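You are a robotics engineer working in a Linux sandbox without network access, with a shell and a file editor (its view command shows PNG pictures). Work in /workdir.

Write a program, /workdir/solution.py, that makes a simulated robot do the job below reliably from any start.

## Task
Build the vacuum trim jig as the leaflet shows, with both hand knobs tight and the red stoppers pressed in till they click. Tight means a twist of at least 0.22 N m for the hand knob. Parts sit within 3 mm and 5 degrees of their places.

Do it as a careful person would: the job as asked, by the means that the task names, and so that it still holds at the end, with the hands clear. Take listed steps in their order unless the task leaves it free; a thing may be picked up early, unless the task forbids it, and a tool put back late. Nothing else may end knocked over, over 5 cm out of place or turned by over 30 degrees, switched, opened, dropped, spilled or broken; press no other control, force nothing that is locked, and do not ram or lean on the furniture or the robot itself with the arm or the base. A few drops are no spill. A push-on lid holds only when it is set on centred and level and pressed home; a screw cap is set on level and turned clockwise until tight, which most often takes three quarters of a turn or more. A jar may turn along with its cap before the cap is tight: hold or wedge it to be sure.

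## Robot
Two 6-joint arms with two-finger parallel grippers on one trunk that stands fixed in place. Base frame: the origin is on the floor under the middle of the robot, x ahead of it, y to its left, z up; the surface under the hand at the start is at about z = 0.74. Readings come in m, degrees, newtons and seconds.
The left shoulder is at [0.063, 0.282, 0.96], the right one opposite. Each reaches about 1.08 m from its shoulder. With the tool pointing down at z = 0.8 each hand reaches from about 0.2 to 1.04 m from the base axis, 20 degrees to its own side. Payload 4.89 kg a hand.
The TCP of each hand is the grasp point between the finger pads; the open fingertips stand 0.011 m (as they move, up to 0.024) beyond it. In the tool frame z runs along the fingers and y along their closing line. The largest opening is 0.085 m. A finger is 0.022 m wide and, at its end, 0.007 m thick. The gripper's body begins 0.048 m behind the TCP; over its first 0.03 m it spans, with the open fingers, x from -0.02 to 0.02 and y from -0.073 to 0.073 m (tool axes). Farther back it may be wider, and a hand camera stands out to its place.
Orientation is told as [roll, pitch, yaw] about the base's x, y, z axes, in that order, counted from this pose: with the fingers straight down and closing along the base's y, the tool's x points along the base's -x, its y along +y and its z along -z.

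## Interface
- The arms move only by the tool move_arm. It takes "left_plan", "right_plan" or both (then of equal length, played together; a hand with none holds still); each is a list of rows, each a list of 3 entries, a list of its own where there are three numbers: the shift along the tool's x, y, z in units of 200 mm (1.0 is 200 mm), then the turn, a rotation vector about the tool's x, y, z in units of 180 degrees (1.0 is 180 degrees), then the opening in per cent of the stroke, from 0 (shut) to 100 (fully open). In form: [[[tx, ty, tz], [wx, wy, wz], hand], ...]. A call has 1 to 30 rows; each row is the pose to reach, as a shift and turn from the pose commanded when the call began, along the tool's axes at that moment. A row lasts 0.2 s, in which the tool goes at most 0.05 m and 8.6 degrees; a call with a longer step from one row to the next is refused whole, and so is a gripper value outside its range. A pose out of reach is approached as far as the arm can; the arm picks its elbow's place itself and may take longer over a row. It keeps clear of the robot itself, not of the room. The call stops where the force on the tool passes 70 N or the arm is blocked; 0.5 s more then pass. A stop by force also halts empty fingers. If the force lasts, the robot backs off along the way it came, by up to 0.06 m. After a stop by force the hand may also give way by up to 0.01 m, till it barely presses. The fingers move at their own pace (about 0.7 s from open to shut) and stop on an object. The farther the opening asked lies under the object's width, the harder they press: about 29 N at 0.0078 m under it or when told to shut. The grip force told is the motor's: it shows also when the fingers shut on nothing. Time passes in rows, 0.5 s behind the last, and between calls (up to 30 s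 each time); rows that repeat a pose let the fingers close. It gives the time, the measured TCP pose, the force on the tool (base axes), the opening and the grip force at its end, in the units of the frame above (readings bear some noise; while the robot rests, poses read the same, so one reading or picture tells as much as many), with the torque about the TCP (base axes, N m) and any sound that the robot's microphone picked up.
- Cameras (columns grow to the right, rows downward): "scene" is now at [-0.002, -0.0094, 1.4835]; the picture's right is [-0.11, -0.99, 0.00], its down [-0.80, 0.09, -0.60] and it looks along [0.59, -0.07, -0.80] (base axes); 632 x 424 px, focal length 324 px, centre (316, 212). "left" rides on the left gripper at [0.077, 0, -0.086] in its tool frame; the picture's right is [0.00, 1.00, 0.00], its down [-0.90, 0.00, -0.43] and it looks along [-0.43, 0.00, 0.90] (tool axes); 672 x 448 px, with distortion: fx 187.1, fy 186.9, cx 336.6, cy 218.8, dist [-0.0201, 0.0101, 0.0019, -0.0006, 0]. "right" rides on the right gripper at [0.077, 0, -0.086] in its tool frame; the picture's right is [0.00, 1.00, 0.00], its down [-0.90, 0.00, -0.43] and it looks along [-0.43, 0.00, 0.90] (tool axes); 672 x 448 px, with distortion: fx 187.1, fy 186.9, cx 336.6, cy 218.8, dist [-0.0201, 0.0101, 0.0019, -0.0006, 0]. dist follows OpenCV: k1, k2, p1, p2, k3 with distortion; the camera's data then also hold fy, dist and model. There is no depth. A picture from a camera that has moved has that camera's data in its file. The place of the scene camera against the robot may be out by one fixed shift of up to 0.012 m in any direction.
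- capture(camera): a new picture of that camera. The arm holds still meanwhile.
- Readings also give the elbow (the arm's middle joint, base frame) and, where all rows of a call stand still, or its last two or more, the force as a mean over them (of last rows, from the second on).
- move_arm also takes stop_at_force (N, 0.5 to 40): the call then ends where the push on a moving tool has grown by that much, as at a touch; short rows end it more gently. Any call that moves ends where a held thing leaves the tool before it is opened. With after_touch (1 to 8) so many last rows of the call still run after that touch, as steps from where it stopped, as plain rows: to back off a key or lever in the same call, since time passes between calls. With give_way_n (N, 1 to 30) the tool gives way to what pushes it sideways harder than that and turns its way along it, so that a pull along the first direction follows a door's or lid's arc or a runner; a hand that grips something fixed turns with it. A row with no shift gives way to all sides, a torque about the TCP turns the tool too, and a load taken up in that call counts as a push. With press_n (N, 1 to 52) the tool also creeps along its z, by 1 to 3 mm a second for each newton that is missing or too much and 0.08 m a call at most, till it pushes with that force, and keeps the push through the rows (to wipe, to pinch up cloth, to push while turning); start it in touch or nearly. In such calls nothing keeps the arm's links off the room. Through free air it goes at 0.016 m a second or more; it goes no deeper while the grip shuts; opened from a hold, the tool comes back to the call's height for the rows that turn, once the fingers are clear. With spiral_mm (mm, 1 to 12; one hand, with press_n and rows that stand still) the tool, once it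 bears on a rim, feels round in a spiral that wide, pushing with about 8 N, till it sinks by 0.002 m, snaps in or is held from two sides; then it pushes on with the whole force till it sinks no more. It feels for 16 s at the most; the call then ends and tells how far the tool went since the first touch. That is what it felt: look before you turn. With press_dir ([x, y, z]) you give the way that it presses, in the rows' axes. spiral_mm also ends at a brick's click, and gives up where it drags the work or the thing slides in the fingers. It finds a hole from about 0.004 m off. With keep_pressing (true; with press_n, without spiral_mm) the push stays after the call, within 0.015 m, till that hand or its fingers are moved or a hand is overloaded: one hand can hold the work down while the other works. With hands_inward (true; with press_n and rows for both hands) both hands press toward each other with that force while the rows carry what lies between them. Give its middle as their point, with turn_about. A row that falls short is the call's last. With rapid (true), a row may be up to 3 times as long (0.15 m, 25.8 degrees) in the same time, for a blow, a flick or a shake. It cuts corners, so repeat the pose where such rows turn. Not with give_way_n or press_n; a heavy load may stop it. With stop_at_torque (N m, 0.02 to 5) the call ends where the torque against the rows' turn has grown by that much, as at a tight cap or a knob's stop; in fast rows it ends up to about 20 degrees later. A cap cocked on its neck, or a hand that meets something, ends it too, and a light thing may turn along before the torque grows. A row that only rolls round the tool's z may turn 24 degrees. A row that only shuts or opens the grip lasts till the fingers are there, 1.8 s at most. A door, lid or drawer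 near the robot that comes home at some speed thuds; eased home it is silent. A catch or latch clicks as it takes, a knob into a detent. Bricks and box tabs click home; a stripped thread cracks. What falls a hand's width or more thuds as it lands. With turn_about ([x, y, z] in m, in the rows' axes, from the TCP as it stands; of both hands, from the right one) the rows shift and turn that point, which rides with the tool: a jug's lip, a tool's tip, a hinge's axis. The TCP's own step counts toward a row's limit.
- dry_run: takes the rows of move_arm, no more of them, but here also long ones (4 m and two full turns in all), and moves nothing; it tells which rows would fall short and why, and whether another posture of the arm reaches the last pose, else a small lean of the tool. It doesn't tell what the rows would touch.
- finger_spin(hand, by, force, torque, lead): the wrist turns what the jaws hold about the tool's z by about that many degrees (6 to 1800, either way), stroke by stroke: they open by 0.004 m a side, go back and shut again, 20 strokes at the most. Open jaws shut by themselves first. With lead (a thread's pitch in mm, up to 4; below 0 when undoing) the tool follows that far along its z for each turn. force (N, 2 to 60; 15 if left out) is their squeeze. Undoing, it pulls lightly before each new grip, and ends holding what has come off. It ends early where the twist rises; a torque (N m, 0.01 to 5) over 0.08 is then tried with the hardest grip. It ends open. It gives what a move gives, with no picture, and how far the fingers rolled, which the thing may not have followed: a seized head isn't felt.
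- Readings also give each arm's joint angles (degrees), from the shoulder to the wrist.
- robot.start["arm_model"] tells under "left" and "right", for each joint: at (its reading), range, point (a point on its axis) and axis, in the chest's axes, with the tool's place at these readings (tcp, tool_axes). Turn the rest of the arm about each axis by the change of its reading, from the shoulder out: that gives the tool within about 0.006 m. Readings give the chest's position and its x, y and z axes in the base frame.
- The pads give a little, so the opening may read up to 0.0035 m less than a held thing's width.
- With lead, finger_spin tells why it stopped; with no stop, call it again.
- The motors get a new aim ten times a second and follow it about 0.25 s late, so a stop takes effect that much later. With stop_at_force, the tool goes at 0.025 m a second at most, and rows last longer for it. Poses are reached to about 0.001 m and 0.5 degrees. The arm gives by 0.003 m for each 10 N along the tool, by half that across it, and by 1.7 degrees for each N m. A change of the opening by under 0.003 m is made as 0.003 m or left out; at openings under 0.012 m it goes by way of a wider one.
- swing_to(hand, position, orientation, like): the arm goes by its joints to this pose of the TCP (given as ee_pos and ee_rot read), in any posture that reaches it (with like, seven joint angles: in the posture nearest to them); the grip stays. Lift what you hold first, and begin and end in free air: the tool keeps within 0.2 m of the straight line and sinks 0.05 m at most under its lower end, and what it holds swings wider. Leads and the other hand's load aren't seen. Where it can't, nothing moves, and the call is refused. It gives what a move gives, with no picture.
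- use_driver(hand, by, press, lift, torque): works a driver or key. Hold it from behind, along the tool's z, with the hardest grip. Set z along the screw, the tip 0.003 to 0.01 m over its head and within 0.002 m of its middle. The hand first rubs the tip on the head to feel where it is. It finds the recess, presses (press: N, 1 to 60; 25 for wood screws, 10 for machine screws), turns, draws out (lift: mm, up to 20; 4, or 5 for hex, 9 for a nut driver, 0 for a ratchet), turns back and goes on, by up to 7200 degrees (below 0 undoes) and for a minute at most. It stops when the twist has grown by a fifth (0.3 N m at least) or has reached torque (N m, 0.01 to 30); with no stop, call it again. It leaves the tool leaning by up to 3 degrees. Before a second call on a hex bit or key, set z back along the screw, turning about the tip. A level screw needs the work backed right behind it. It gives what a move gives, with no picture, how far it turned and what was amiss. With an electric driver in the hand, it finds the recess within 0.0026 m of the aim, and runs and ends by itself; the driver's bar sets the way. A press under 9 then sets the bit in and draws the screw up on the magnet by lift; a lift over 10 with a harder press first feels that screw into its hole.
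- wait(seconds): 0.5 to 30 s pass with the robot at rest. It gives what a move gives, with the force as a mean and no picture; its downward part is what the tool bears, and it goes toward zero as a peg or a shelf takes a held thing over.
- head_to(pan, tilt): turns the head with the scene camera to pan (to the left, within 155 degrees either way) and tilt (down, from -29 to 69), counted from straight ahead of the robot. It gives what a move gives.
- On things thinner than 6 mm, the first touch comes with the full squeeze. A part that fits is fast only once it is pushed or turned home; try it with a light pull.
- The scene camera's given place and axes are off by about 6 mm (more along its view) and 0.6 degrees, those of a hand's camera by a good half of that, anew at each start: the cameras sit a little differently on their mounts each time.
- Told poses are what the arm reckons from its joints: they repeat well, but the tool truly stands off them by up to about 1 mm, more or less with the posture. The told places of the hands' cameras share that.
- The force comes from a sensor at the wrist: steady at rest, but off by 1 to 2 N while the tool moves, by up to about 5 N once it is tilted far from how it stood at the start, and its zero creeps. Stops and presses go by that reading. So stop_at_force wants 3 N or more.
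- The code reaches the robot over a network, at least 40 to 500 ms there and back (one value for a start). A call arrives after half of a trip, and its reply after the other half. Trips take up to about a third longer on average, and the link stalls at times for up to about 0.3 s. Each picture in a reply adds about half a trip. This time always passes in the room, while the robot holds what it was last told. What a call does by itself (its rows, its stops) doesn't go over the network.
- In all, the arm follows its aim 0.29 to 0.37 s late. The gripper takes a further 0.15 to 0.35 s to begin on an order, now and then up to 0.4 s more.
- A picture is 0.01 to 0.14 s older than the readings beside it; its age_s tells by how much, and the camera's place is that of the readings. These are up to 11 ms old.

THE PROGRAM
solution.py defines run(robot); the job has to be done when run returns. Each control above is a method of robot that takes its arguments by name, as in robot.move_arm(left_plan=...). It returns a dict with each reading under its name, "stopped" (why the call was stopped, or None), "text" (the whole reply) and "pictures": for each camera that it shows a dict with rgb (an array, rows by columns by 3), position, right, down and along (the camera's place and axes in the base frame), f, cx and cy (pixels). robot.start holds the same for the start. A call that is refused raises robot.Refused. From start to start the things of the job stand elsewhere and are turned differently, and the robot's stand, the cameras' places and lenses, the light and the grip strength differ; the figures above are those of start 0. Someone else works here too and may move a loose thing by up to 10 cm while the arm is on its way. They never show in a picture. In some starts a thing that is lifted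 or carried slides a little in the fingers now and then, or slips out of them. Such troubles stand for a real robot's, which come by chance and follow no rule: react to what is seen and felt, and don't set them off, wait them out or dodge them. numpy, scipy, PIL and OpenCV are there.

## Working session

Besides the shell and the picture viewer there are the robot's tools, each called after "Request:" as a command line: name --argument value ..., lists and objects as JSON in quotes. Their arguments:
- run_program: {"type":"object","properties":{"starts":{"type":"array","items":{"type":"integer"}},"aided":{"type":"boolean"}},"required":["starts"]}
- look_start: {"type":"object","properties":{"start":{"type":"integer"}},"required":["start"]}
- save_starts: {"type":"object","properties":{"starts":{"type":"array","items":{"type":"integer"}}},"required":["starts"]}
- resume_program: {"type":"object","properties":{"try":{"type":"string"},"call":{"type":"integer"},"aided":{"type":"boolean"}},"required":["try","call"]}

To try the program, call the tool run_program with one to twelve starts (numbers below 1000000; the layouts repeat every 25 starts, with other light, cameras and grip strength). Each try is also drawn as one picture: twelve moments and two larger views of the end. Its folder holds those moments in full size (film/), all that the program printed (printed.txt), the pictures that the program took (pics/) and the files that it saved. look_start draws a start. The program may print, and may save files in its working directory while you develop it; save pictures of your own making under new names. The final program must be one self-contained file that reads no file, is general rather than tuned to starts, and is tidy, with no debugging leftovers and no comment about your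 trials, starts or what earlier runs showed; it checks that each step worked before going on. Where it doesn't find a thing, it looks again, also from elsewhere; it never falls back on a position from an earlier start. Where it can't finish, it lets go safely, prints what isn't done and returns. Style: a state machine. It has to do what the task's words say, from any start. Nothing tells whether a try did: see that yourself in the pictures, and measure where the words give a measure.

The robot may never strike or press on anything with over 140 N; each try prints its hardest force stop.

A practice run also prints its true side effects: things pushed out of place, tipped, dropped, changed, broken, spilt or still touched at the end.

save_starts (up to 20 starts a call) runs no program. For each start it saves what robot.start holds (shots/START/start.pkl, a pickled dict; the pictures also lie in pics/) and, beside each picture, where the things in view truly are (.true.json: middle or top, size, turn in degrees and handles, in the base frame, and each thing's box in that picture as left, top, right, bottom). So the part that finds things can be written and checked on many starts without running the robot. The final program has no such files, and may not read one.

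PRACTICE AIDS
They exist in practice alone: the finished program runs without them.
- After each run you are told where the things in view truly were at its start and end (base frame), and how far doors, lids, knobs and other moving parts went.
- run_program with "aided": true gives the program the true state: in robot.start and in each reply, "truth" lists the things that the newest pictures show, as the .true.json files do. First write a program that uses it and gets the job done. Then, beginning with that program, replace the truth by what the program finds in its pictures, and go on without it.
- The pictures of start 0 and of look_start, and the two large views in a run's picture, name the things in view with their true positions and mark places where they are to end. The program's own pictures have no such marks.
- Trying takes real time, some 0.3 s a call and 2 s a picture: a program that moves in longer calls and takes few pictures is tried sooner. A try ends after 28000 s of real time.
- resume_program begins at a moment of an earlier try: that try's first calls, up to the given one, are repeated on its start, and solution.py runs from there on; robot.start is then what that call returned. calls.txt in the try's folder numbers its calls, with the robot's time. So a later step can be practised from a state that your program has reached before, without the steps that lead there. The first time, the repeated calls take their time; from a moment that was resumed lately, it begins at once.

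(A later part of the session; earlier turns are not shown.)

```bash
cd /workdir; cat src/a_kin.py src/b_shape.py src/c_parts.py
```

```text
from collections import Counter
from copy import copy
from functools import cache, cached_property
from itertools import pairwise, product

import numpy as np
import cv2
from scipy import ndimage, sparse
from scipy.optimize import linear_sum_assignment
from scipy.spatial.transform import Rotation

TABLE = 0.74
UP = np.array([0.0, 0.0, 1.0])
HANDS = ('left', 'right')


# ---------------------------------------------------------------- poses

def turn(axis, degrees):
    """Rotation matrix about 'x', 'y' or 'z'."""
    c, s = np.cos(np.radians(degrees)), np.sin(np.radians(degrees))
    return np.array({'x': [[1, 0, 0], [0, c, -s], [0, s, c]],
                     'y': [[c, 0, s], [0, 1, 0], [-s, 0, c]],
                     'z': [[c, -s, 0], [s, c, 0], [0, 0, 1]]}[axis], float)


def pose(p=(0, 0, 0), R=None):
    T = np.eye(4)
    T[:3, 3] = p
    if R is not None:
        T[:3, :3] = R
    return T


def flat_pose(x, y, z, yaw):
    return pose((x, y, z), turn('z', yaw))


def inverse(T):
    return np.linalg.inv(T)


def apply(T, points):
    return np.asarray(points, float) @ T[:3, :3].T + T[:3, 3]


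def shifted(T, step):
    return pose(T[:3, 3] + step, T[:3, :3])


def turned_about(T, point, degrees):
    """A pose turned about the upright axis through a point."""
    return flat_pose(*point, degrees) @ pose(-point) @ T


def rotvec(R):
    return cv2.Rodrigues(np.ascontiguousarray(R))[0].ravel()


def from_rotvec(w):
    return cv2.Rodrigues(np.asarray(w, float))[0]


def unit(v):
    v = np.asarray(v, float)
    return v / np.maximum(np.linalg.norm(v, axis=-1, keepdims=True), 1e-12)


def angle_between(a, b):
    return np.degrees(np.arccos(np.clip(np.dot(unit(a), unit(b)), -1, 1)))


def aligning(a, b):
    """The least rotation that takes direction a to direction b."""
    axis = np.cross(a, b)
    if np.linalg.norm(axis) < 1e-9:
        return np.eye(3) if np.dot(a, b) > 0 else turn('x', 180)
    return from_rotvec(unit(axis) * np.radians(angle_between(a, b)))


def yaw_of(T):
    return np.degrees(np.arctan2(T[1, 0], T[0, 0]))


def wrap(degrees):
    return (degrees + 180) % 360 - 180


def gap(A, B):
    """Distance (m) and angle (degrees) between two poses."""
    return (np.linalg.norm(A[:3, 3] - B[:3, 3]),
            np.degrees(np.linalg.norm(rotvec(A[:3, :3].T @ B[:3, :3]))))


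# ---------------------------------------------------------------- arm geometry

FINGERS_DOWN = np.diag([-1.0, 1.0, -1.0])
UPPER_ARM, FOREARM, WRIST_SIDE, WRIST_LINK, HAND_LENGTH = 0.425, 0.3922, 0.134, 0.100, 0.242
CAMERA_MOUNT = pose((0.077, 0, -0.086), turn('y', -25.46) @ turn('z', 90))


class Kinematics:
    """One arm, described by its stance: pan, radius, height, pitch, roll and spin of the tool."""

    def __init__(self, hand, start):
        chest = pose(start['chest position'], np.array(start['chest axes']).T)
        self.shoulder = apply(chest, start['arm_model'][hand]['point'][0])
        self.side = 1 if hand == 'left' else -1

    def stance(self, T):
        """The stance of one pose, or of each of many."""
        tcp = T[..., :3, 3] - self.shoulder
        wrist = tcp - HAND_LENGTH * T[..., :3, 2]
        span = np.maximum(np.hypot(wrist[..., 0], wrist[..., 1]), WRIST_SIDE)
        pan = np.arctan2(wrist[..., 1], wrist[..., 0]) + self.side * np.arcsin(WRIST_SIDE / span)
        c, s = np.cos(pan)[..., None], np.sin(pan)[..., None]
        M = T[..., :3, :3] @ FINGERS_DOWN
        ahead, aside = c * M[..., 0, :] + s * M[..., 1, :], c * M[..., 1, :] - s * M[..., 0, :]
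        angles = np.degrees([np.arctan2(ahead[..., 2], M[..., 2, 2]), -np.arcsin(np.clip(aside[..., 2], -1, 1)),
                             np.arctan2(aside[..., 0], aside[..., 1])])
        return np.stack([np.degrees(pan), c[..., 0] * tcp[..., 0] + s[..., 0] * tcp[..., 1], T[..., 2, 3], *angles], -1)

    def tool(self, stance):
        pan, radius, height, pitch, roll, spin = stance
        M = turn('y', pitch) @ turn('x', roll) @ turn('z', spin) @ FINGERS_DOWN
        local = (radius, HAND_LENGTH * M[1, 2] - self.side * WRIST_SIDE, height - self.shoulder[2])
        return pose(self.shoulder + turn('z', pan) @ local, turn('z', pan) @ M)

    def wrist_root(self, stance):
        """Where the forearm ends, in the arm's plane: radius and height from the shoulder."""
        pitch, roll = np.radians(stance[..., 3]), np.radians(stance[..., 4])
        drop = HAND_LENGTH * np.cos(roll)
        return (stance[..., 1] + drop * np.sin(pitch) - WRIST_LINK * np.cos(pitch),
                stance[..., 2] - self.shoulder[2] + drop * np.cos(pitch) + WRIST_LINK * np.sin(pitch))

    def slack(self, stance):
        """How much farther the arm could stretch; below zero where it can't take the stance, or would meet the robot."""
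        radius, height = self.wrist_root(stance)
        within = (np.abs(stance[..., [0, 3, 4, 5]] - (0, 6, 0, 0)) <= (150, 56, 66, 168)).all(-1)
        within &= (radius > 0.09) & (np.hypot(radius, height) > 0.168 + 0.07 * np.sin(np.radians(stance[..., 3])) ** 2)
        within &= (stance[..., 1] > 0.12) & (-self.side * stance[..., 0] < np.minimum(54, 2 + 90 * stance[..., 1]))
        return np.where(within, UPPER_ARM + FOREARM - 0.005 - np.hypot(radius, height), -1.0)

    def reaches(self, T):
        return self.slack(self.stance(T)) >= 0

    def wrist_joints(self, stance):
        """The middles of the wrist's first two housings, for many stances."""
        radius, height = self.wrist_root(stance)
        c, s = np.cos(np.radians(stance[:, 0])), np.sin(np.radians(stance[:, 0]))
        return [self.shoulder + np.c_[c * radius - s * aside, s * radius + c * aside, height]
                for aside in (0, -self.side * WRIST_SIDE)]


# ---------------------------------------------------------------- shapes

MM = 0.001
SIDES = np.array([[np.cos(a), np.sin(a), 0] for a in np.arange(8) * np.pi / 8] + [[0, 0, 1]])
ALONG_X = pose(R=turn('y', 90))


def rounded(length, width, corner=0.0):
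    """Outline of a rectangle with round corners; with equal sizes and half of them as corner, a circle."""
    points = []
    for k, (sx, sy) in enumerate(((1, 1), (-1, 1), (-1, -1), (1, -1))):
        for a in np.radians(90 * k + np.linspace(0, 90, 13 if corner else 1)):
            points.append((sx * (length / 2 - corner) + corner * np.cos(a),
                           sy * (width / 2 - corner) + corner * np.sin(a)))
    return np.array(points + points[:1])


def circle(diameter):
    return rounded(diameter, diameter, diameter / 2)


def resample(line, spacing):
    """Evenly spaced points along a line, the directions there, and the length that each stands for."""
    run = np.r_[0, np.cumsum(np.linalg.norm(np.diff(line, axis=0), axis=1))]
    count = max(int(round(run[-1] / spacing)), 1)
    marks = (np.arange(count) + 0.5) * run[-1] / count
    before, points, after = (np.stack([np.interp(marks + shift, run, c) for c in line.T], 1)
                             for shift in (-0.2, 0, 0.2))
    return points, unit(after - before), np.full(count, run[-1] / count)


def crossing(solid, origins, rays):
    """Where rays enter and leave a convex solid, in units of their length."""
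    normals, low, high = solid
    origins, rays = (np.asarray(v, np.float32) for v in np.broadcast_arrays(origins, rays))
    start, rate = (normals @ v.reshape(-1, 3).T for v in (origins, rays))
    rate[rate == 0] = 1e-9
    a, b = (low - start) / rate, (high - start) / rate
    return np.minimum(a, b).max(0).reshape(rays.shape[:-1]), np.maximum(a, b).min(0).reshape(rays.shape[:-1])


class Hull:
    """Convex pieces, each bounded along the same directions, for telling how far apart two bodies are."""

    def __init__(self, pieces, normals):
        size = max(map(len, pieces))
        self.corners = np.float32([np.resize(piece, (size, 3)) for piece in pieces]).transpose(1, 0, 2)
        self.normals = np.float32(normals)
        extent = self.corners @ self.normals.T
        self.low, self.high = extent.min(0), extent.max(0)

    def beyond(self, other, poses):
        """How far each piece of another hull, at each of the poses, lies outside each piece of this one."""
        poses = np.float32(poses)
        normals = self.normals @ poses[:, :3].transpose(2, 1, 0)
        extent = (other.corners.reshape(-1, 3) @ normals[:3].reshape(3, -1)).reshape(*other.corners.shape[:2], -1, len(poses))
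        low, high = extent.min(0) + normals[3], extent.max(0) + normals[3]
        return np.maximum(low - self.high[:, None, :, None], self.low[:, None, :, None] - high).max(2)

    def distance(self, other, poses):
        """For each piece of another hull and each of its poses: at least how far it is from this hull."""
        return np.maximum(self.beyond(other, poses), other.beyond(self, inverse(poses)).transpose(1, 0, 2)).min(0)


class Shape:
    """Convex solids, with the edges and the coloured faces that a camera sees of them. Built in mm."""

    def __init__(self, spacing):
        self.spacing = spacing
        self.solids = []
        self.edges = np.zeros((0, 7))      # point, direction, length
        self.barrels = np.zeros((0, 8))    # point on the axis, axis, radius, length
        self.balls = []                    # middle, radius
        self.faces = np.zeros((0, 7))      # point, normal, area
        self.colours = np.zeros(0, object)
        self.pieces = []                   # corners of each solid
        self.prints = []                   # outlines of printed areas

    def line(self, points, frame=np.eye(4), spacing=None):
        at, along, length = resample(np.array(points, float), spacing or self.spacing)
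        self.edges = np.r_[self.edges, np.c_[apply(frame, at * MM), along @ frame[:3, :3].T, length * MM]]

    def loop(self, outline, z, at=(0, 0), frame=np.eye(4)):
        spacing = min(self.spacing, np.ptp(outline, axis=0).max() / 4)
        self.line(np.c_[outline + at, np.full(len(outline), z)], frame, spacing)

    def paint(self, outline, z, colour, at=(0, 0), frame=np.eye(4)):
        """Draws an outline on a face and gives what it encloses another colour, or none."""
        self.loop(outline, z, at, frame)
        local = apply(inverse(frame), self.faces[:, :3]) / MM
        contour = (outline + at).astype(np.float32)
        inside = [abs(p[2] - z) < 0.1 and cv2.pointPolygonTest(contour, tuple(p[:2]), False) > 0 for p in local]
        self.colours[inside] = colour

    def solid(self, outline, low, high, at=(0, 0), frame=np.eye(4)):
        corners = np.concatenate([np.c_[outline + at, np.full(len(outline), z)] for z in (low, high)])
        corners = apply(frame, corners * MM)
        normals = SIDES @ frame[:3, :3].T
        extent = normals @ corners.T
        bounds = extent.min(1, keepdims=True) + 0.3 * MM, extent.max(1, keepdims=True) - 0.3 * MM
        self.solids.append([np.float32(a) for a in (normals, *bounds)])
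        self.pieces.append(corners[::3] if len(outline) > 5 else corners)

    def skin(self, outline, low, high, colour, at=(0, 0), frame=np.eye(4)):
        step = self.spacing * 1.5
        across = [resample(np.array([[a], [b]]), step) for a, b in zip(outline.min(0), outline.max(0))]
        contour = outline.astype(np.float32)
        area = across[0][2][0] * across[1][2][0]
        rows = [(x, y, z, 0, 0, side, area) for x in across[0][0][:, 0] for y in across[1][0][:, 0]
                if cv2.pointPolygonTest(contour, (x, y), False) > 0 for z, side in ((low, -1), (high, 1))]
        levels, _, heights = resample(np.array([[low], [high]], float), step)
        rows += [(*p, z, d[1], -d[0], 0, length * heights[0])
                 for p, d, length in zip(*resample(outline, step)) for z in levels[:, 0]]
        rows = np.array(rows)
        rows[:, :2] += at
        faces = np.c_[apply(frame, rows[:, :3] * MM), rows[:, 3:6] @ frame[:3, :3].T, rows[:, 6] * MM * MM]
        self.faces = np.r_[self.faces, faces]
        self.colours = np.r_[self.colours, np.full(len(faces), colour, object)]

    def block(self, length, width, low, high, colour, corner=0.0, at=(0, 0), frame=np.eye(4), bevel=0.0):
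        outline = rounded(length - 2 * bevel, width - 2 * bevel, corner - bevel)
        self.solid(outline, low + bevel, high - bevel, at, frame)
        self.skin(outline, low, high, colour, at, frame)
        self.loop(outline, low + bevel, at, frame)
        self.loop(outline, high - bevel, at, frame)
        for x, y in {(sx * (length / 2 - corner) + at[0], sy * (width / 2 - corner) + at[1])
                     for sx in (-1, 1) for sy in (-1, 1)}:
            upright = np.array([(x, y, low), (x, y, high)], float)
            if corner:
                points, along, lengths = resample(upright, self.spacing)
                self.barrels = np.r_[self.barrels, np.c_[apply(frame, points * MM), along @ frame[:3, :3].T,
                                                         np.full(len(points), corner * MM), lengths * MM]]
            else:
                self.line(upright, frame)

    def rod(self, diameter, low, high, colour, at=(0, 0), frame=np.eye(4)):
        self.block(diameter, diameter, low, high, colour, diameter / 2, at, frame)

    def ball(self, diameter, z, colour):
        self.solid(circle(0.85 * diameter), z - 0.35 * diameter, z + 0.35 * diameter)
        self.skin(circle(0.85 * diameter), z - 0.4 * diameter, z + 0.4 * diameter, colour)
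        self.balls.append((np.array([0, 0, z * MM]), diameter / 2 * MM))
        self.pieces[-1] = np.r_[self.pieces[-1], [[0, 0, (z + diameter / 2) * MM]]]

    @cached_property
    def corners(self):
        return np.concatenate(self.pieces)

    @cached_property
    def hull(self):
        return Hull(self.pieces, np.unique(np.concatenate([solid[0] for solid in self.solids]).round(5), axis=0))

    @cached_property
    def middle(self):
        return (self.corners.min(0) + self.corners.max(0)) / 2

    @cached_property
    def radius(self):
        return np.linalg.norm(self.corners - self.middle, axis=1).max()

    def hides(self, points, eye):
        """Whether the solids lie between the points and the eye."""
        hidden = np.zeros(np.broadcast_shapes(points.shape, eye.shape)[:-1], bool)
        for solid in self.solids:
            enter, leave = crossing(solid, points, eye - points)
            hidden |= (enter < leave) & (leave > 0) & (enter < 1)
        return hidden

    def outline(self, eyes):
        """For each eye: the points of all edges, their directions and their lengths, zero where hidden."""
        eyes = eyes[:, None]
        groups = [(self.edges[:, :3], self.edges[:, 3:6], self.edges[:, 6])]
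        middle, axis, radius = self.barrels[:, :3], self.barrels[:, 3:6], self.barrels[:, 6:7]
        sideways = np.cross(axis, eyes - middle)
        sine = np.minimum(radius / np.maximum(np.linalg.norm(sideways, axis=-1, keepdims=True), 1e-9), 1)
        sideways = unit(sideways)
        for sign in (-1, 1):
            outward = sine * np.cross(sideways, axis) + sign * np.sqrt(1 - sine ** 2) * sideways
            groups.append((middle + radius * outward, axis, self.barrels[:, 7] * (sine[..., 0] < 1)))
        for middle, radius in self.balls:
            sight = unit(eyes - middle)
            first = unit(np.cross(sight, (0.31, 0.17, 0.93)))
            angles = np.arange(20)[:, None] * np.pi / 10
            outward = np.cos(angles) * first + np.sin(angles) * np.cross(sight, first)
            groups.append((middle + radius * outward, np.cross(sight, outward), np.full(20, radius * np.pi / 10)))
        points, along, length = (
            np.concatenate([np.broadcast_to(group[k], (len(eyes), group[2].shape[-1], *tail)) for group in groups], 1)
            for k, tail in enumerate(((3,), (3,), ())))
        return points, along, length * ~self.hides(points, eyes)

    def showing(self, eyes):
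        """For each eye: the area that each face point shows to it."""
        points, eyes = self.faces[:, :3], eyes[:, None]
        facing = np.maximum((unit(eyes - points) * self.faces[:, 3:6]).sum(-1), 0)
        return facing * self.faces[:, 6] * self.colours.astype(bool) * ~self.hides(points, eyes)


# ---------------------------------------------------------------- the parts

def base_shape():
    shape = Shape(4.0)
    shape.block(350, 190, 3, 25, 'wood', corner=6)
    shape.paint(rounded(160.3, 20), 25, 'yellow', (0, -79))
    shape.prints.append(np.c_[rounded(76, 18) + (0, -79), np.full(5, 25)] * MM)
    for side in (-1, 1):
        shape.paint(rounded(261.2, 17), 25, None, (0, 52 * side))
        shape.paint(circle(16.5), 25, None, (153 * side, 66))
        shape.paint(circle(8.5), 25, None, (153 * side, -66))
        shape.rod(7.7, 30, 112.5, None, (80 * side, 0))
    return shape


def rack_shape():
    shape = Shape(4.0)
    shape.block(340, 90, 0, 19, 'board', corner=5)
    for y in (-24, 24):
        for x, diameter in ((-140, 11.6), (-84, 9.6), (84, 12.7), (140, 17.8)):
            shape.paint(circle(diameter), 19, None, (x, y))
        for x in (-28, 28):
            shape.rod(6, 19, 25, None, (x, y))
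    return shape


def rest_shape():
    shape = Shape(4.0)
    shape.block(80, 16, 0, 4, 'wood')
    for x in (-45, 45):
        shape.block(10, 120, 0, 14, 'wood', at=(x, 0))
    return shape


def leaflet_shape():
    shape = Shape(8.0)
    page = pose((0, -0.0965, 0.002), turn('x', 62))
    shape.block(420, 297, -3, 0, 'white', at=(0, 148.5), frame=page)
    shape.prints.append(apply(page, np.c_[rounded(460, 320) + (0, 155), np.zeros(5)] * MM))
    shape.solid(rounded(420, 100), 0, 160, (0, 47))
    return shape


def backdrop_shape():
    """What the hands keep out of: the back of the bench, where other things stand, and the wall behind it."""
    shape = Shape(8.0)
    shape.solid(rounded(1600, 200), 0, 50, (0, 365))
    shape.solid(rounded(1600, 200), 0, 190, (0, 390))
    shape.solid(rounded(1600, 200), 0, 900, (0, 500))
    return shape


def long_wall_shape():
    shape = Shape(3.0)
    shape.solid(rounded(260, 11), 0, 63, (0, -2.5))
    shape.skin(rounded(260, 16), 0, 63, 'brown')
    top = [(-130, -8), (-130, 8)]
    for x in (-115, 0, 115):
        top += [(x - 8, 8), (x - 8, 3), (x + 8, 3), (x + 8, 8)]
    top += [(130, 8), (130, -8), (-130, -8)]
    for a, b in zip(top, top[1:]):
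        if a[1] == b[1] == 8:
            shape.solid(rounded(b[0] - a[0], 10), 0, 63, ((a[0] + b[0]) / 2, 3))
        if a[1] != 3:
            shape.line([(*a, 0), (*a, 63)])
        for z in (0, 63):
            shape.line([(*a, z), (*b, z)], spacing=2.0 if np.hypot(*np.subtract(a, b)) < 20 else 4.0)
    return shape


def cross_wall_shape(holes=False, nipple=False):
    shape = Shape(3.0)
    shape.block(15, 97, 0, 55, 'wood')
    if holes:
        for x in (-7.5, 7.5):
            for y in (-22, 22):
                shape.paint(circle(24), x, None, (-24.5, y), ALONG_X)
    if nipple:
        shape.paint(circle(7.5), -7.5, None, (-27, 0), ALONG_X)
        shape.rod(17.5, 7.5, 12, 'brass', (-27, 0), ALONG_X)
        shape.rod(11.5, 12, 29.3, 'brass', (-27, 0), ALONG_X)
    return shape


def gasket_shape():
    shape = Shape(4.0)
    shape.skin(rounded(260, 120), 0, 4, 'green')
    for z in (0, 4):
        shape.loop(rounded(260, 120), z)
        shape.paint(rounded(132, 88), z, None)
        for side in (-1, 1):
            shape.paint(rounded(13, 88), z, None, (100.5 * side, 0))
    for side in (-1, 1):
        for z in (0, 4):
            shape.paint(circle(9.6), z, None, (80 * side, 0))
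        shape.solid(rounded(260, 16), 0, 4, (0, 52 * side))
        shape.solid(rounded(28, 100), 0, 4, (80 * side, 0))
        shape.solid(rounded(23, 100), 0, 4, (118.5 * side, 0))
    return shape


def nest_shape():
    shape = Shape(4.0)
    shape.block(270, 128, 0, 12, 'black', corner=10)
    shape.block(96, 42, 12, 28, 'black', corner=10)
    shape.paint(rounded(250.8, 110.8, 15.9), 12, None)
    shape.paint(rounded(245.2, 105.2, 13.1), 12, 'black')
    for side in (-1, 1):
        shape.paint(circle(9.9), 12, None, (80 * side, 0))
        shape.paint(circle(12), 12, None, (62 * side, -32))
        shape.paint(circle(10.5), 28, None, (28 * side, 0))
    return shape


def crown_shape():
    shape = Shape(2.5)
    shape.block(96, 42, 0, 22, 'yellow', corner=10)
    shape.paint(rounded(84.3, 30.3, 9.5), 22, None)
    shape.paint(rounded(79.7, 25.7, 7.2), 22, 'yellow')
    for side in (-1, 1):
        for z in (0, 22):
            shape.paint(circle(11), z, None, (28 * side, 0))
    return shape


def turned_shape(colour, steps, bore=None):
    """A round part from its steps, each a diameter and the height of its top."""
    shape, low = Shape(1.8), 0
    for diameter, high in steps:
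        shape.rod(diameter, low, high, colour)
        low = high
    for z in (0, low) if bore else ():
        shape.paint(circle(bore), z, None)
    return shape


def ball_shape():
    shape = turned_shape('steel', [(7.5, 14), (15.5, 24), (6, 28.5)])
    shape.ball(12, 34, 'steel')
    return shape


def knob_shape():
    shape = Shape(2.2)
    shape.rod(18, 0, 2, 'brass')
    shape.paint(circle(8), 0, None)
    shape.rod(19.6, 2, 14, 'black')
    shape.block(44, 12, 14, 30, 'black', corner=3, bevel=0.4)
    return shape


SHAPES = {'base': base_shape(), 'rack': rack_shape(), 'rest': rest_shape(), 'leaflet': leaflet_shape(),
          'backdrop': backdrop_shape(), 'long wall': long_wall_shape(),
          'plain wall': cross_wall_shape(), 'baffle': cross_wall_shape(holes=True),
          'hose wall': cross_wall_shape(nipple=True), 'gasket': gasket_shape(), 'nest': nest_shape(),
          'crown': crown_shape(), 'ball': ball_shape(), 'knob': knob_shape(),
          'bushing': turned_shape('brass', [(15.6, 15.5), (24, 24)], bore=9.3),
          'stopper': turned_shape('red', [(10.6, 9), (17.6, 21)]),
          'ring': turned_shape('steel', [(22, 10)], bore=8.6), 'dowel': turned_shape('steel', [(9.2, 34)])}
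```

```bash
cd /workdir; cat src/d_hand.py src/e_view.py
```

```text
# ---------------------------------------------------------------- the hand's own shape

def fingertip(width):
    """How far the fingertips stand beyond the TCP at an opening."""
    return np.sqrt(0.0605 ** 2 - (width / 2 - 0.0051) ** 2) - 0.0362


def finger_prisms(width):
    """Pad, backing and linkage of the finger on the +y side: outlines in y and z, and half widths in x (mm)."""
    inner, tip = width / 2 / MM, fingertip(width) / MM
    knee = np.interp(inner, (0, 24, 43), (56, 64, 61)), np.interp(inner, (0, 24, 43), (-61, -73, -86))
    return [([(inner, tip), (inner + 7, tip), (inner + 7, tip - 38), (inner, tip - 38)], 11),
            ([(inner + 7, tip - 5), (inner + 13, tip - 6), (inner + 13, tip - 38), (inner + 7, tip - 38)], 8),
            ([(inner + 2, tip - 37), (inner + 15, tip - 37), (inner + 29, tip - 44), (inner + 29, tip - 54),
              (inner + 2, tip - 54)], 16),
            ([(inner + 29, tip - 46), (knee[0] + 8, knee[1] + 2), (knee[0] + 4, knee[1] - 7),
              (knee[0] - 9, knee[1] - 3), (inner + 17, tip - 50)], 19),
            ([(inner + 2, tip - 48), (inner + 15, tip - 52), (22, -82), (6, -80)], 19.5)]


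def prism(outline, half, offset=0.0):
    """Corners of a prism over an outline in the tool's y and z, from sizes in mm."""
    return np.concatenate([np.c_[np.full(len(outline), offset + x), outline] for x in (-half, half)]) * MM


def finger_hulls(width):
    """The convex pieces of both fingers and the palm, in the tool's frame."""
    hulls = [prism(np.array(outline) * (side, 1), half) for outline, half in finger_prisms(width) for side in (-1, 1)]
    return hulls + [np.r_[prism([(-19, -47), (19, -47)], 12), prism([(-38, -75), (38, -75), (38, -97), (-38, -97)], 19)]]


@cache
def hand_hull(narrow, wide):
    """The hand as its fingers go from one opening to another, and the room that each of its pieces wants."""
    pieces = [np.r_[a, b] for a, b in zip(finger_hulls(narrow), finger_hulls(wide))]
    pieces += [np.concatenate([np.c_[circle(78)[::5], np.full(11, z)] for z in (-93, -300)]) * MM,
               prism(rounded(42, 100) + (0, -136), 14, -42), prism(rounded(52, 34) + (0, -100), 16, 83),
               prism(rounded(36, 40) + (0, -125), 25, 55)]
    wanted = np.array([0, 0, 0.3, 0.3, 2, 2, 3, 3, 2, 2, 3, 8, 6, 6, 8]) * MM
    return Hull(pieces, np.concatenate([np.roll(SIDES[1:8], k, 1) for k in range(3)])), wanted[:, None]


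WRIST_HOUSING = Hull([0.068 * np.concatenate([np.roll(sign * SIDES[:8], k, 1) for k in range(3) for sign in (-1, 1)])], SIDES)


# ---------------------------------------------------------------- pictures

HUES = {'red': (-20, 17, 0.35), 'brown': (17, 51, 0.2), 'board': (42, 63, 0.22), 'wood': (48, 92, 0.17),
        'brass': (66, 110, 0.35), 'yellow': (68, 110, 0.38), 'green': (125, 175, 0.22)}


def ramp(value, low, high):
    return np.clip((value - low) / (high - low), 0, 1)


def likeness(colour, rgb):
    """How well pixels, scaled so that the bench is 1, agree with a material's colour: from 0 to 1."""
    red, green, blue = np.moveaxis(np.log(np.maximum(rgb, 0) + 0.08), -1, 0)
    light, depth = (red + green + blue) / 3, np.hypot(red - green, green - blue)
    if colour == 'black':
        return ramp(light, 0, -0.5) * ramp(depth + 0.25 * np.minimum(light, 0), 0.2, 0.08)
    if colour == 'steel':
        return ramp(depth + 0.15 * np.minimum(light, 0), 0.36, 0.16) * ramp(light, -1.2, -0.7)
    if colour == 'grey':
        return ramp(depth, 0.26, 0.12)
    if colour == 'white':
        return ramp(np.minimum(np.minimum(red, green), blue), 0.05, 0.45)
    hue = np.degrees(np.arctan2(green - blue, red - green))
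    low, high, least = HUES[colour]
    least = least * (1 - 0.55 * ramp(light, 0.3, 0.6))
    return ramp(hue, low - 4, low + 4) * ramp(hue, high + 4, high - 4) * ramp(depth, 0.7 * least, 1.3 * least)


def worth_of(colour, rgb, strange):
    """What pixels say for a part of a colour: much where they agree with it and nothing else explains them."""
    alike = likeness(colour, rgb)
    if colour == 'steel':
        return strange * (0.2 + 0.55 * alike * ramp(rgb.mean(-1), 0.7, 1.3)) - 0.6 * (1 - alike) * (1 - strange)
    against, favour = {'wood': (0.3, 0.05), 'black': (0.5, 0.45)}.get(colour, (0.6, 0.6))
    return favour * alike * strange - against * (1 - alike)


def edge_field(image, scale):
    """Edge strength from 0 to 1 as a vector at twice the edge normal's angle, in two channels."""
    dx, dy = (cv2.Sobel(image, cv2.CV_32F, *order, scale=1 / 8) for order in ((1, 0), (0, 1)))
    xx, yy, xy = (dx * dx).sum(-1), (dy * dy).sum(-1), (dx * dy).sum(-1)
    return np.dstack([xx - yy, 2 * xy]) / (xx + yy + scale ** 2)[..., None]


def read(image, pixels, mode=cv2.INTER_LINEAR):
    return cv2.remap(image, np.float32(pixels), None, mode, borderMode=cv2.BORDER_REPLICATE)


def doubled(along):
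    """The edge field that edges with these directions in the picture would give."""
    x, y = np.moveaxis(unit(along), -1, 0)
    return np.stack([y * y - x * x, -2 * x * y], -1)


class Camera:
    """What stays the same from picture to picture: a camera's place on its hand and its colour of the bench."""

    def __init__(self):
        self.mount = CAMERA_MOUNT.copy()
        self.white = np.full(3, 128, np.float32)

    def balance(self, views, points):
        """Takes the commonest colour at these points of the bench as neutral."""
        samples = []
        for view in views:
            pixels = view.project(points)
            samples.append(view.sample(pixels[None])[0][view.shows(pixels)] * self.white)
        samples = np.concatenate(samples) + 1
        samples = samples[samples[:, 1] > 0.5 * np.median(samples[:, 1])]
        tints = np.diff(np.log(samples), axis=1)
        tint = np.zeros(2)
        for width in (0.25, 0.2, 0.15, 0.1, 0.07, 0.05, 0.05):
            near = np.linalg.norm(tints - tint, axis=1) < width
            tint = np.median(tints[near], axis=0) if near.any() else tint
        self.white = np.float32(np.median(samples[near] if near.any() else samples, axis=0))


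class View:
    """One picture, and where it was taken from."""

    def __init__(self, picture, camera, width=None):
        self.rgb, self.camera = picture['rgb'], camera
        told = pose(picture['position'], np.array([picture[k] for k in ('right', 'down', 'along')]).T)
        told[:3, :3] = from_rotvec(rotvec(told[:3, :3]))
        self.tool = told @ inverse(CAMERA_MOUNT)
        self.focal = np.array([picture['f'], picture.get('fy', picture['f'])])
        self.centre = np.array([picture['cx'], picture['cy']])
        self.distortion = picture.get('dist', np.zeros(5))
        self.width = width
        self.known_edges = self.strange = None
        self.mask_fingers()

    @property
    def place(self):
        return self.tool @ self.camera.mount

    @property
    def eye(self):
        return self.place[:3, 3]

    @cached_property
    def smooth(self):
        return cv2.GaussianBlur(self.rgb.astype(np.float32), (0, 0), 0.6)

    def mask_fingers(self):
        hidden = np.zeros(self.rgb.shape[:2], np.uint8)
        for corners in [] if self.width is None else finger_hulls(self.width):
            local = apply(inverse(self.camera.mount), corners)
            pixels = local[:, :2] / np.maximum(local[:, 2:], 0.004) * self.focal + self.centre
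            cv2.fillConvexPoly(hidden, cv2.convexHull(np.rint(pixels).astype(np.int32)), 1)
        self.open = np.pad(cv2.dilate(hidden, np.ones((5, 5), np.uint8))[3:-3, 3:-3] == 0, 3)

    def project(self, points):
        local = apply(inverse(self.place), points)
        depth = np.maximum(local[..., 2], 0.2 * np.hypot(local[..., 0], local[..., 1]) + 1e-6)
        x, y = local[..., 0] / depth, local[..., 1] / depth
        k1, k2, p1, p2, _ = self.distortion
        r = x * x + y * y
        gain = 1 + r * (k1 + k2 * r)
        bent = np.stack([x * gain + 2 * p1 * x * y + p2 * (r + 2 * x * x),
                         y * gain + 2 * p2 * x * y + p1 * (r + 2 * y * y)], -1)
        return bent * self.focal + self.centre

    def shows(self, pixels):
        column, row = (np.clip(np.rint(pixels[..., k]), 0, self.open.shape[1 - k] - 1).astype(int) for k in (0, 1))
        return self.open[row, column]

    def sees(self, points, others=()):
        seen = self.shows(self.project(points))
        seen[seen] = ~hidden_by(others, points[seen], self.eye)
        return seen

    def sample(self, pixels, mode=cv2.INTER_LINEAR):
        return read(self.smooth, pixels, mode) / self.camera.white

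    def discounting(self, known):
        """This view, with maps of the edges that known things make and of the pixels that they don't explain."""
        view, rgb = copy(self), self.smooth / self.camera.white
        view.known_edges = np.zeros((*self.open.shape, 2), np.float32)
        usual, bare = np.zeros(self.open.shape, np.float32), self.open.copy()
        for thing in known:
            if not self.shows(self.project(apply(thing.pose, thing.shape.edges[:, :3]))).any():
                continue
            points, along, _ = visible_edges(self, thing, [t for t in known if t is not thing])
            pixels, half = self.project(points), along * thing.shape.spacing * MM / 2
            ends = np.stack([self.project(points - half), self.project(points + half)], 1)
            for (a, b), direction in zip(np.rint(ends).astype(int).tolist(), doubled(ends[:, 1] - pixels).tolist()):
                cv2.line(view.known_edges, a, b, direction, 4)
            cover = self.cover([apply(thing.pose, piece) for piece in thing.shape.pieces])
            bare &= cv2.erode(cover, np.ones((5, 5), np.uint8)) == 0
            inside = cv2.dilate(cover, np.ones((5, 5), np.uint8)) > 0
            for colour in set(thing.shape.colours) - {None}:
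                usual[inside] = np.maximum(usual[inside], likeness(colour, rgb[inside]))
            usual[self.cover([apply(thing.pose, outline) for outline in thing.shape.prints]) > 0] = 2
        light = np.log(rgb.mean(2) + 0.08)
        grey = np.float32(likeness('grey', rgb) * bare)
        level = cv2.GaussianBlur(light * grey, (0, 0), 20) / (cv2.GaussianBlur(grey, (0, 0), 20) + 1e-3)
        view.strange = np.float32(1 - np.maximum(usual, grey * ramp(np.abs(light - level + 0.04), 0.36, 0.16)))
        return view

    def cover(self, hulls):
        """A mask of the pixels that convex bodies cover."""
        mask = np.zeros(self.rgb.shape[:2], np.uint8)
        for corners in hulls:
            pixels = self.project(np.r_[corners, (corners + np.roll(corners, 1, 0)) / 2])
            cv2.fillConvexPoly(mask, cv2.convexHull(np.rint(pixels).astype(np.int32)), 1)
        return mask


class Thing:
    """A part or a piece of the bench's furniture, and where it is."""

    def __init__(self, kind, T):
        self.kind, self.shape, self.pose = kind, SHAPES[kind], T

    @property
    def middle(self):
        return apply(self.pose, self.shape.middle)

    @property
    def corners(self):
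        return apply(self.pose, self.shape.corners)

    def touches(self, point, margin):
        local = apply(inverse(self.pose), point)[:, None]
        return any(np.maximum(normals @ local - high, low - normals @ local).max() < margin
                   for normals, low, high in self.shape.solids)


def clearance(hull, poses, things, enough=0.015):
    """For each piece of a hull and each of its poses: how far it is from the things and the bench, up to enough."""
    least = np.zeros((hull.corners.shape[1], len(poses)))
    for first in range(0, len(poses), 1000):
        batch, part = poses[first:first + 1000], least[:, first:first + 1000]
        extent = hull.corners @ np.float32(batch[:, :3, :3]).transpose(2, 1, 0).reshape(3, -1)
        low, high = (bound.reshape(-1, 3, len(batch)) + batch[:, :3, 3].T for bound in (extent.min(0), extent.max(0)))
        part[:] = np.minimum(low[:, 2] - TABLE, enough)
        for thing in things:
            corners = thing.corners[..., None]
            near = ((low < corners.max(0) + enough) & (high > corners.min(0) - enough)).all(1).any(0)
            if near.any():
                part[:, near] = np.minimum(part[:, near], thing.shape.hull.distance(hull, inverse(thing.pose) @ batch[near]))
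    return least


def hidden_by(things, points, eye):
    """Whether any of the things lies between the points and the eye."""
    hidden = np.zeros(len(points), bool)
    sights = unit(points - eye)
    for thing in things:
        towards = thing.middle - eye
        near = np.flatnonzero((sights @ towards) ** 2 > towards @ towards - thing.shape.radius ** 2)
        if len(near):
            back = inverse(thing.pose)
            hidden[near] |= thing.shape.hides(apply(back, points[near]), apply(back, eye))
    return hidden


# ---------------------------------------------------------------- fitting shapes to pictures

def visible_edges(view, thing, others):
    """Points on the edges that a view shows of a thing, their directions, and the lengths they stand for."""
    T = thing.pose
    points, along, length = (a[0] for a in thing.shape.outline(apply(inverse(T), view.eye)[None]))
    points, along = apply(T, points), along @ T[:3, :3].T
    seen = length > 0
    seen[seen] = view.sees(points[seen], others)
    return points[seen], along[seen], length[seen]


def edge_offsets(view, thing, reach, others=()):
    """Looks across each visible edge of a thing, by reach pixels, for the edge in the picture.

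    Gives a row for each edge point: the point, how its offset grows as it moves (pixels per m),
    the offset, how clear the edge is there, and the length that the point stands for.
    """
    points, along, length = visible_edges(view, thing, others)
    if not len(points):
        return np.zeros((0, 9))
    pixels = view.project(points)
    rates = (view.project(points[:, None] + np.eye(3) * 1e-4) - pixels[:, None]) / 1e-4
    tangent = np.einsum('ni,nij->nj', along, rates)
    span = np.minimum(np.linalg.norm(tangent, axis=1) * length / 3, 1.5)
    tangent = unit(tangent)
    normal = tangent[:, ::-1] * (1, -1)
    span *= view.shows(pixels + 2 * normal) & view.shows(pixels - 2 * normal)
    if view.known_edges is not None:
        known = read(view.known_edges, pixels[None], cv2.INTER_NEAREST)[0]
        span *= ramp((known * doubled(tangent)).sum(1), 0.85, 0.4)
    steps = np.arange(-np.ceil(reach * 2) - 3, np.ceil(reach * 2) + 4) / 2
    line = pixels[:, None] + steps[:, None] * normal[:, None]
    before, after = (view.sample(line + side * tangent[:, None], cv2.INTER_CUBIC) for side in (-0.6, 0.6))
    profile = (before + after) / 2
    slope = np.linalg.norm(profile[:, 2:] - profile[:, :-2], axis=2)
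    skew = np.linalg.norm(after - before, axis=2)[:, 2:-2] / 1.2
    left, middle, right = slope[:, :-2], slope[:, 1:-1], slope[:, 2:]
    clear = np.maximum(middle ** 2 - 1.5 * skew ** 2, 0) / (middle ** 2 + 0.05 ** 2)
    clear *= (middle >= left) & (middle >= right)
    pick = np.arange(len(points)), (clear * middle ** 0.3 * np.exp(-(steps[2:-2] / reach) ** 2)).argmax(1)
    bend = np.maximum(2 * middle[pick] - left[pick] - right[pick], 1e-6)
    offset = steps[2:-2][pick[1]] + np.clip((right[pick] - left[pick]) / bend / 4, -0.25, 0.25)
    return np.c_[points, np.einsum('nij,nj->ni', rates, normal), offset, clear[pick], span]


def levers(rows, about):
    """How the offsets of edge points grow with a shift and a turn about a point."""
    return np.c_[rows[:, 3:6], np.cross(rows[:, :3] - about, rows[:, 3:6])]


def robust_step(J, rows, reach, prior, pull=0):
    """Least squares that lets go of stray edges; prior and pull draw the answer to where it is expected."""
    offset, step = rows[:, 6], np.zeros(J.shape[1])
    for _ in range(4):
        weight = rows[:, 7] * rows[:, 8] / (1 + ((offset - J @ step) / (0.35 * reach)) ** 2) ** 2
        step = np.linalg.solve(J.T @ (J * weight[:, None]) + prior, J.T @ (weight * offset) + pull)
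    return step


def twisted(T, twist, about):
    R = from_rotvec(twist[3:])
    return pose(R @ (T[:3, 3] - about) + about + twist[:3], R @ T[:3, :3])


def spread(shift, degrees):
    """Expected errors of a pose along and about three axes."""
    return np.r_[np.broadcast_to(shift, 3), np.radians(np.broadcast_to(degrees, 3))]


FLAT = spread((0.02, 0.02, 1e-5), (0.001, 0.001, 10))
NUDGED = spread((0.003, 0.003, 1e-5), (0.001, 0.001, 3))
FREE = spread(0.01, 20)
WIDE, NEAR = (7, 5, 3.5, 2.5, 1.8, 1.4), (3.5, 2.5, 1.8, 1.4, 1.4)


def refine(views, group, errors, reaches, others=(), axes=np.eye(3)):
    """Moves a group of things as one body till their edges lie on those in the pictures."""
    turned = np.kron(np.eye(2), axes)
    prior, total = turned @ np.diag(errors ** -2.0) @ turned.T, np.zeros(6)
    for reach in reaches:
        about = group[0].middle
        rows = np.concatenate([edge_offsets(view, thing, reach, [t for t in (*group, *others) if t is not thing])
                               for view in views for thing in group])
        step = robust_step(levers(rows, about), rows, reach, prior, -prior @ total)
        total += step
        for thing in group:
            thing.pose = twisted(thing.pose, step, about)


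def calibrate(views, things, reaches):
    """Finds where the cameras truly sit on the hands, together with things that lie flat on the bench."""
    cameras = list(dict.fromkeys(view.camera for view in views))
    prior = np.diag(np.concatenate([FLAT] * len(things) + [spread(0.006, 0.3)] * len(cameras)) ** -2.0)
    for reach in reaches:
        blocks, jacobians = [], []
        for view in views:
            for k, thing in enumerate(things):
                rows = edge_offsets(view, thing, reach, [t for t in things if t is not thing])
                J = np.zeros((len(rows), len(things) + len(cameras), 6))
                J[:, k] = levers(rows, thing.middle)
                J[:, len(things) + cameras.index(view.camera)] = (
                    -levers(rows, view.eye) @ np.kron(np.eye(2), view.place[:3, :3]))
                blocks.append(rows)
                jacobians.append(J.reshape(len(rows), len(prior)))
        steps = robust_step(np.concatenate(jacobians), np.concatenate(blocks), reach, prior).reshape(-1, 6)
        for thing, step in zip(things, steps):
            thing.pose = twisted(thing.pose, step, thing.middle)
        for camera, step in zip(cameras, steps[len(things):]):
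            camera.mount = camera.mount @ pose(step[:3], from_rotvec(step[3:]))
    for view in views:
        view.mask_fingers()


class Rating:
    """How well pictures bear out a thing at its pose: the shares of its edges and its colour that they show."""

    def __init__(self, views, thing, others=()):
        found = agreed = self.length = self.area = self.evidence = 0.0
        shape = thing.shape
        for view in views:
            rows = edge_offsets(view, thing, 1.4, others)
            pixels = view.project(rows[:, :3])
            crowd = np.exp(-((pixels[:, None] - pixels) ** 2).sum(-1) / 4) @ rows[:, 8] * 0.85
            length = rows[:, 8] / np.maximum(crowd, 1)
            found += length @ (rows[:, 7] * np.exp(-rows[:, 6] ** 2))
            self.length += length.sum()
            points = apply(thing.pose, shape.faces[:, :3])
            area = shape.showing(apply(inverse(thing.pose), view.eye)[None])[0]
            area[area > 0] *= view.sees(points[area > 0], others)
            area *= (view.focal[0] / np.linalg.norm(points - view.eye, axis=1) / 3) ** 2
            for colour in set(shape.colours[area > 0]):
                mine = (shape.colours == colour) & (area > 0)
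                pixels = view.project(points[mine])[None]
                rgb, strange = view.sample(pixels)[0], 1 if view.strange is None else read(view.strange, pixels)[0]
                agreed += area[mine] @ likeness(colour, rgb)
                self.evidence += area[mine] @ worth_of(colour, rgb, np.maximum(strange, 0))
            self.area += area.sum()
        self.edges = found / max(self.length, 1)
        self.colour = agreed / max(self.area, 1)
        self.evidence += found - 0.3 * self.length
        self.borne_out = self.edges + 0.5 * self.colour > 0.88
```

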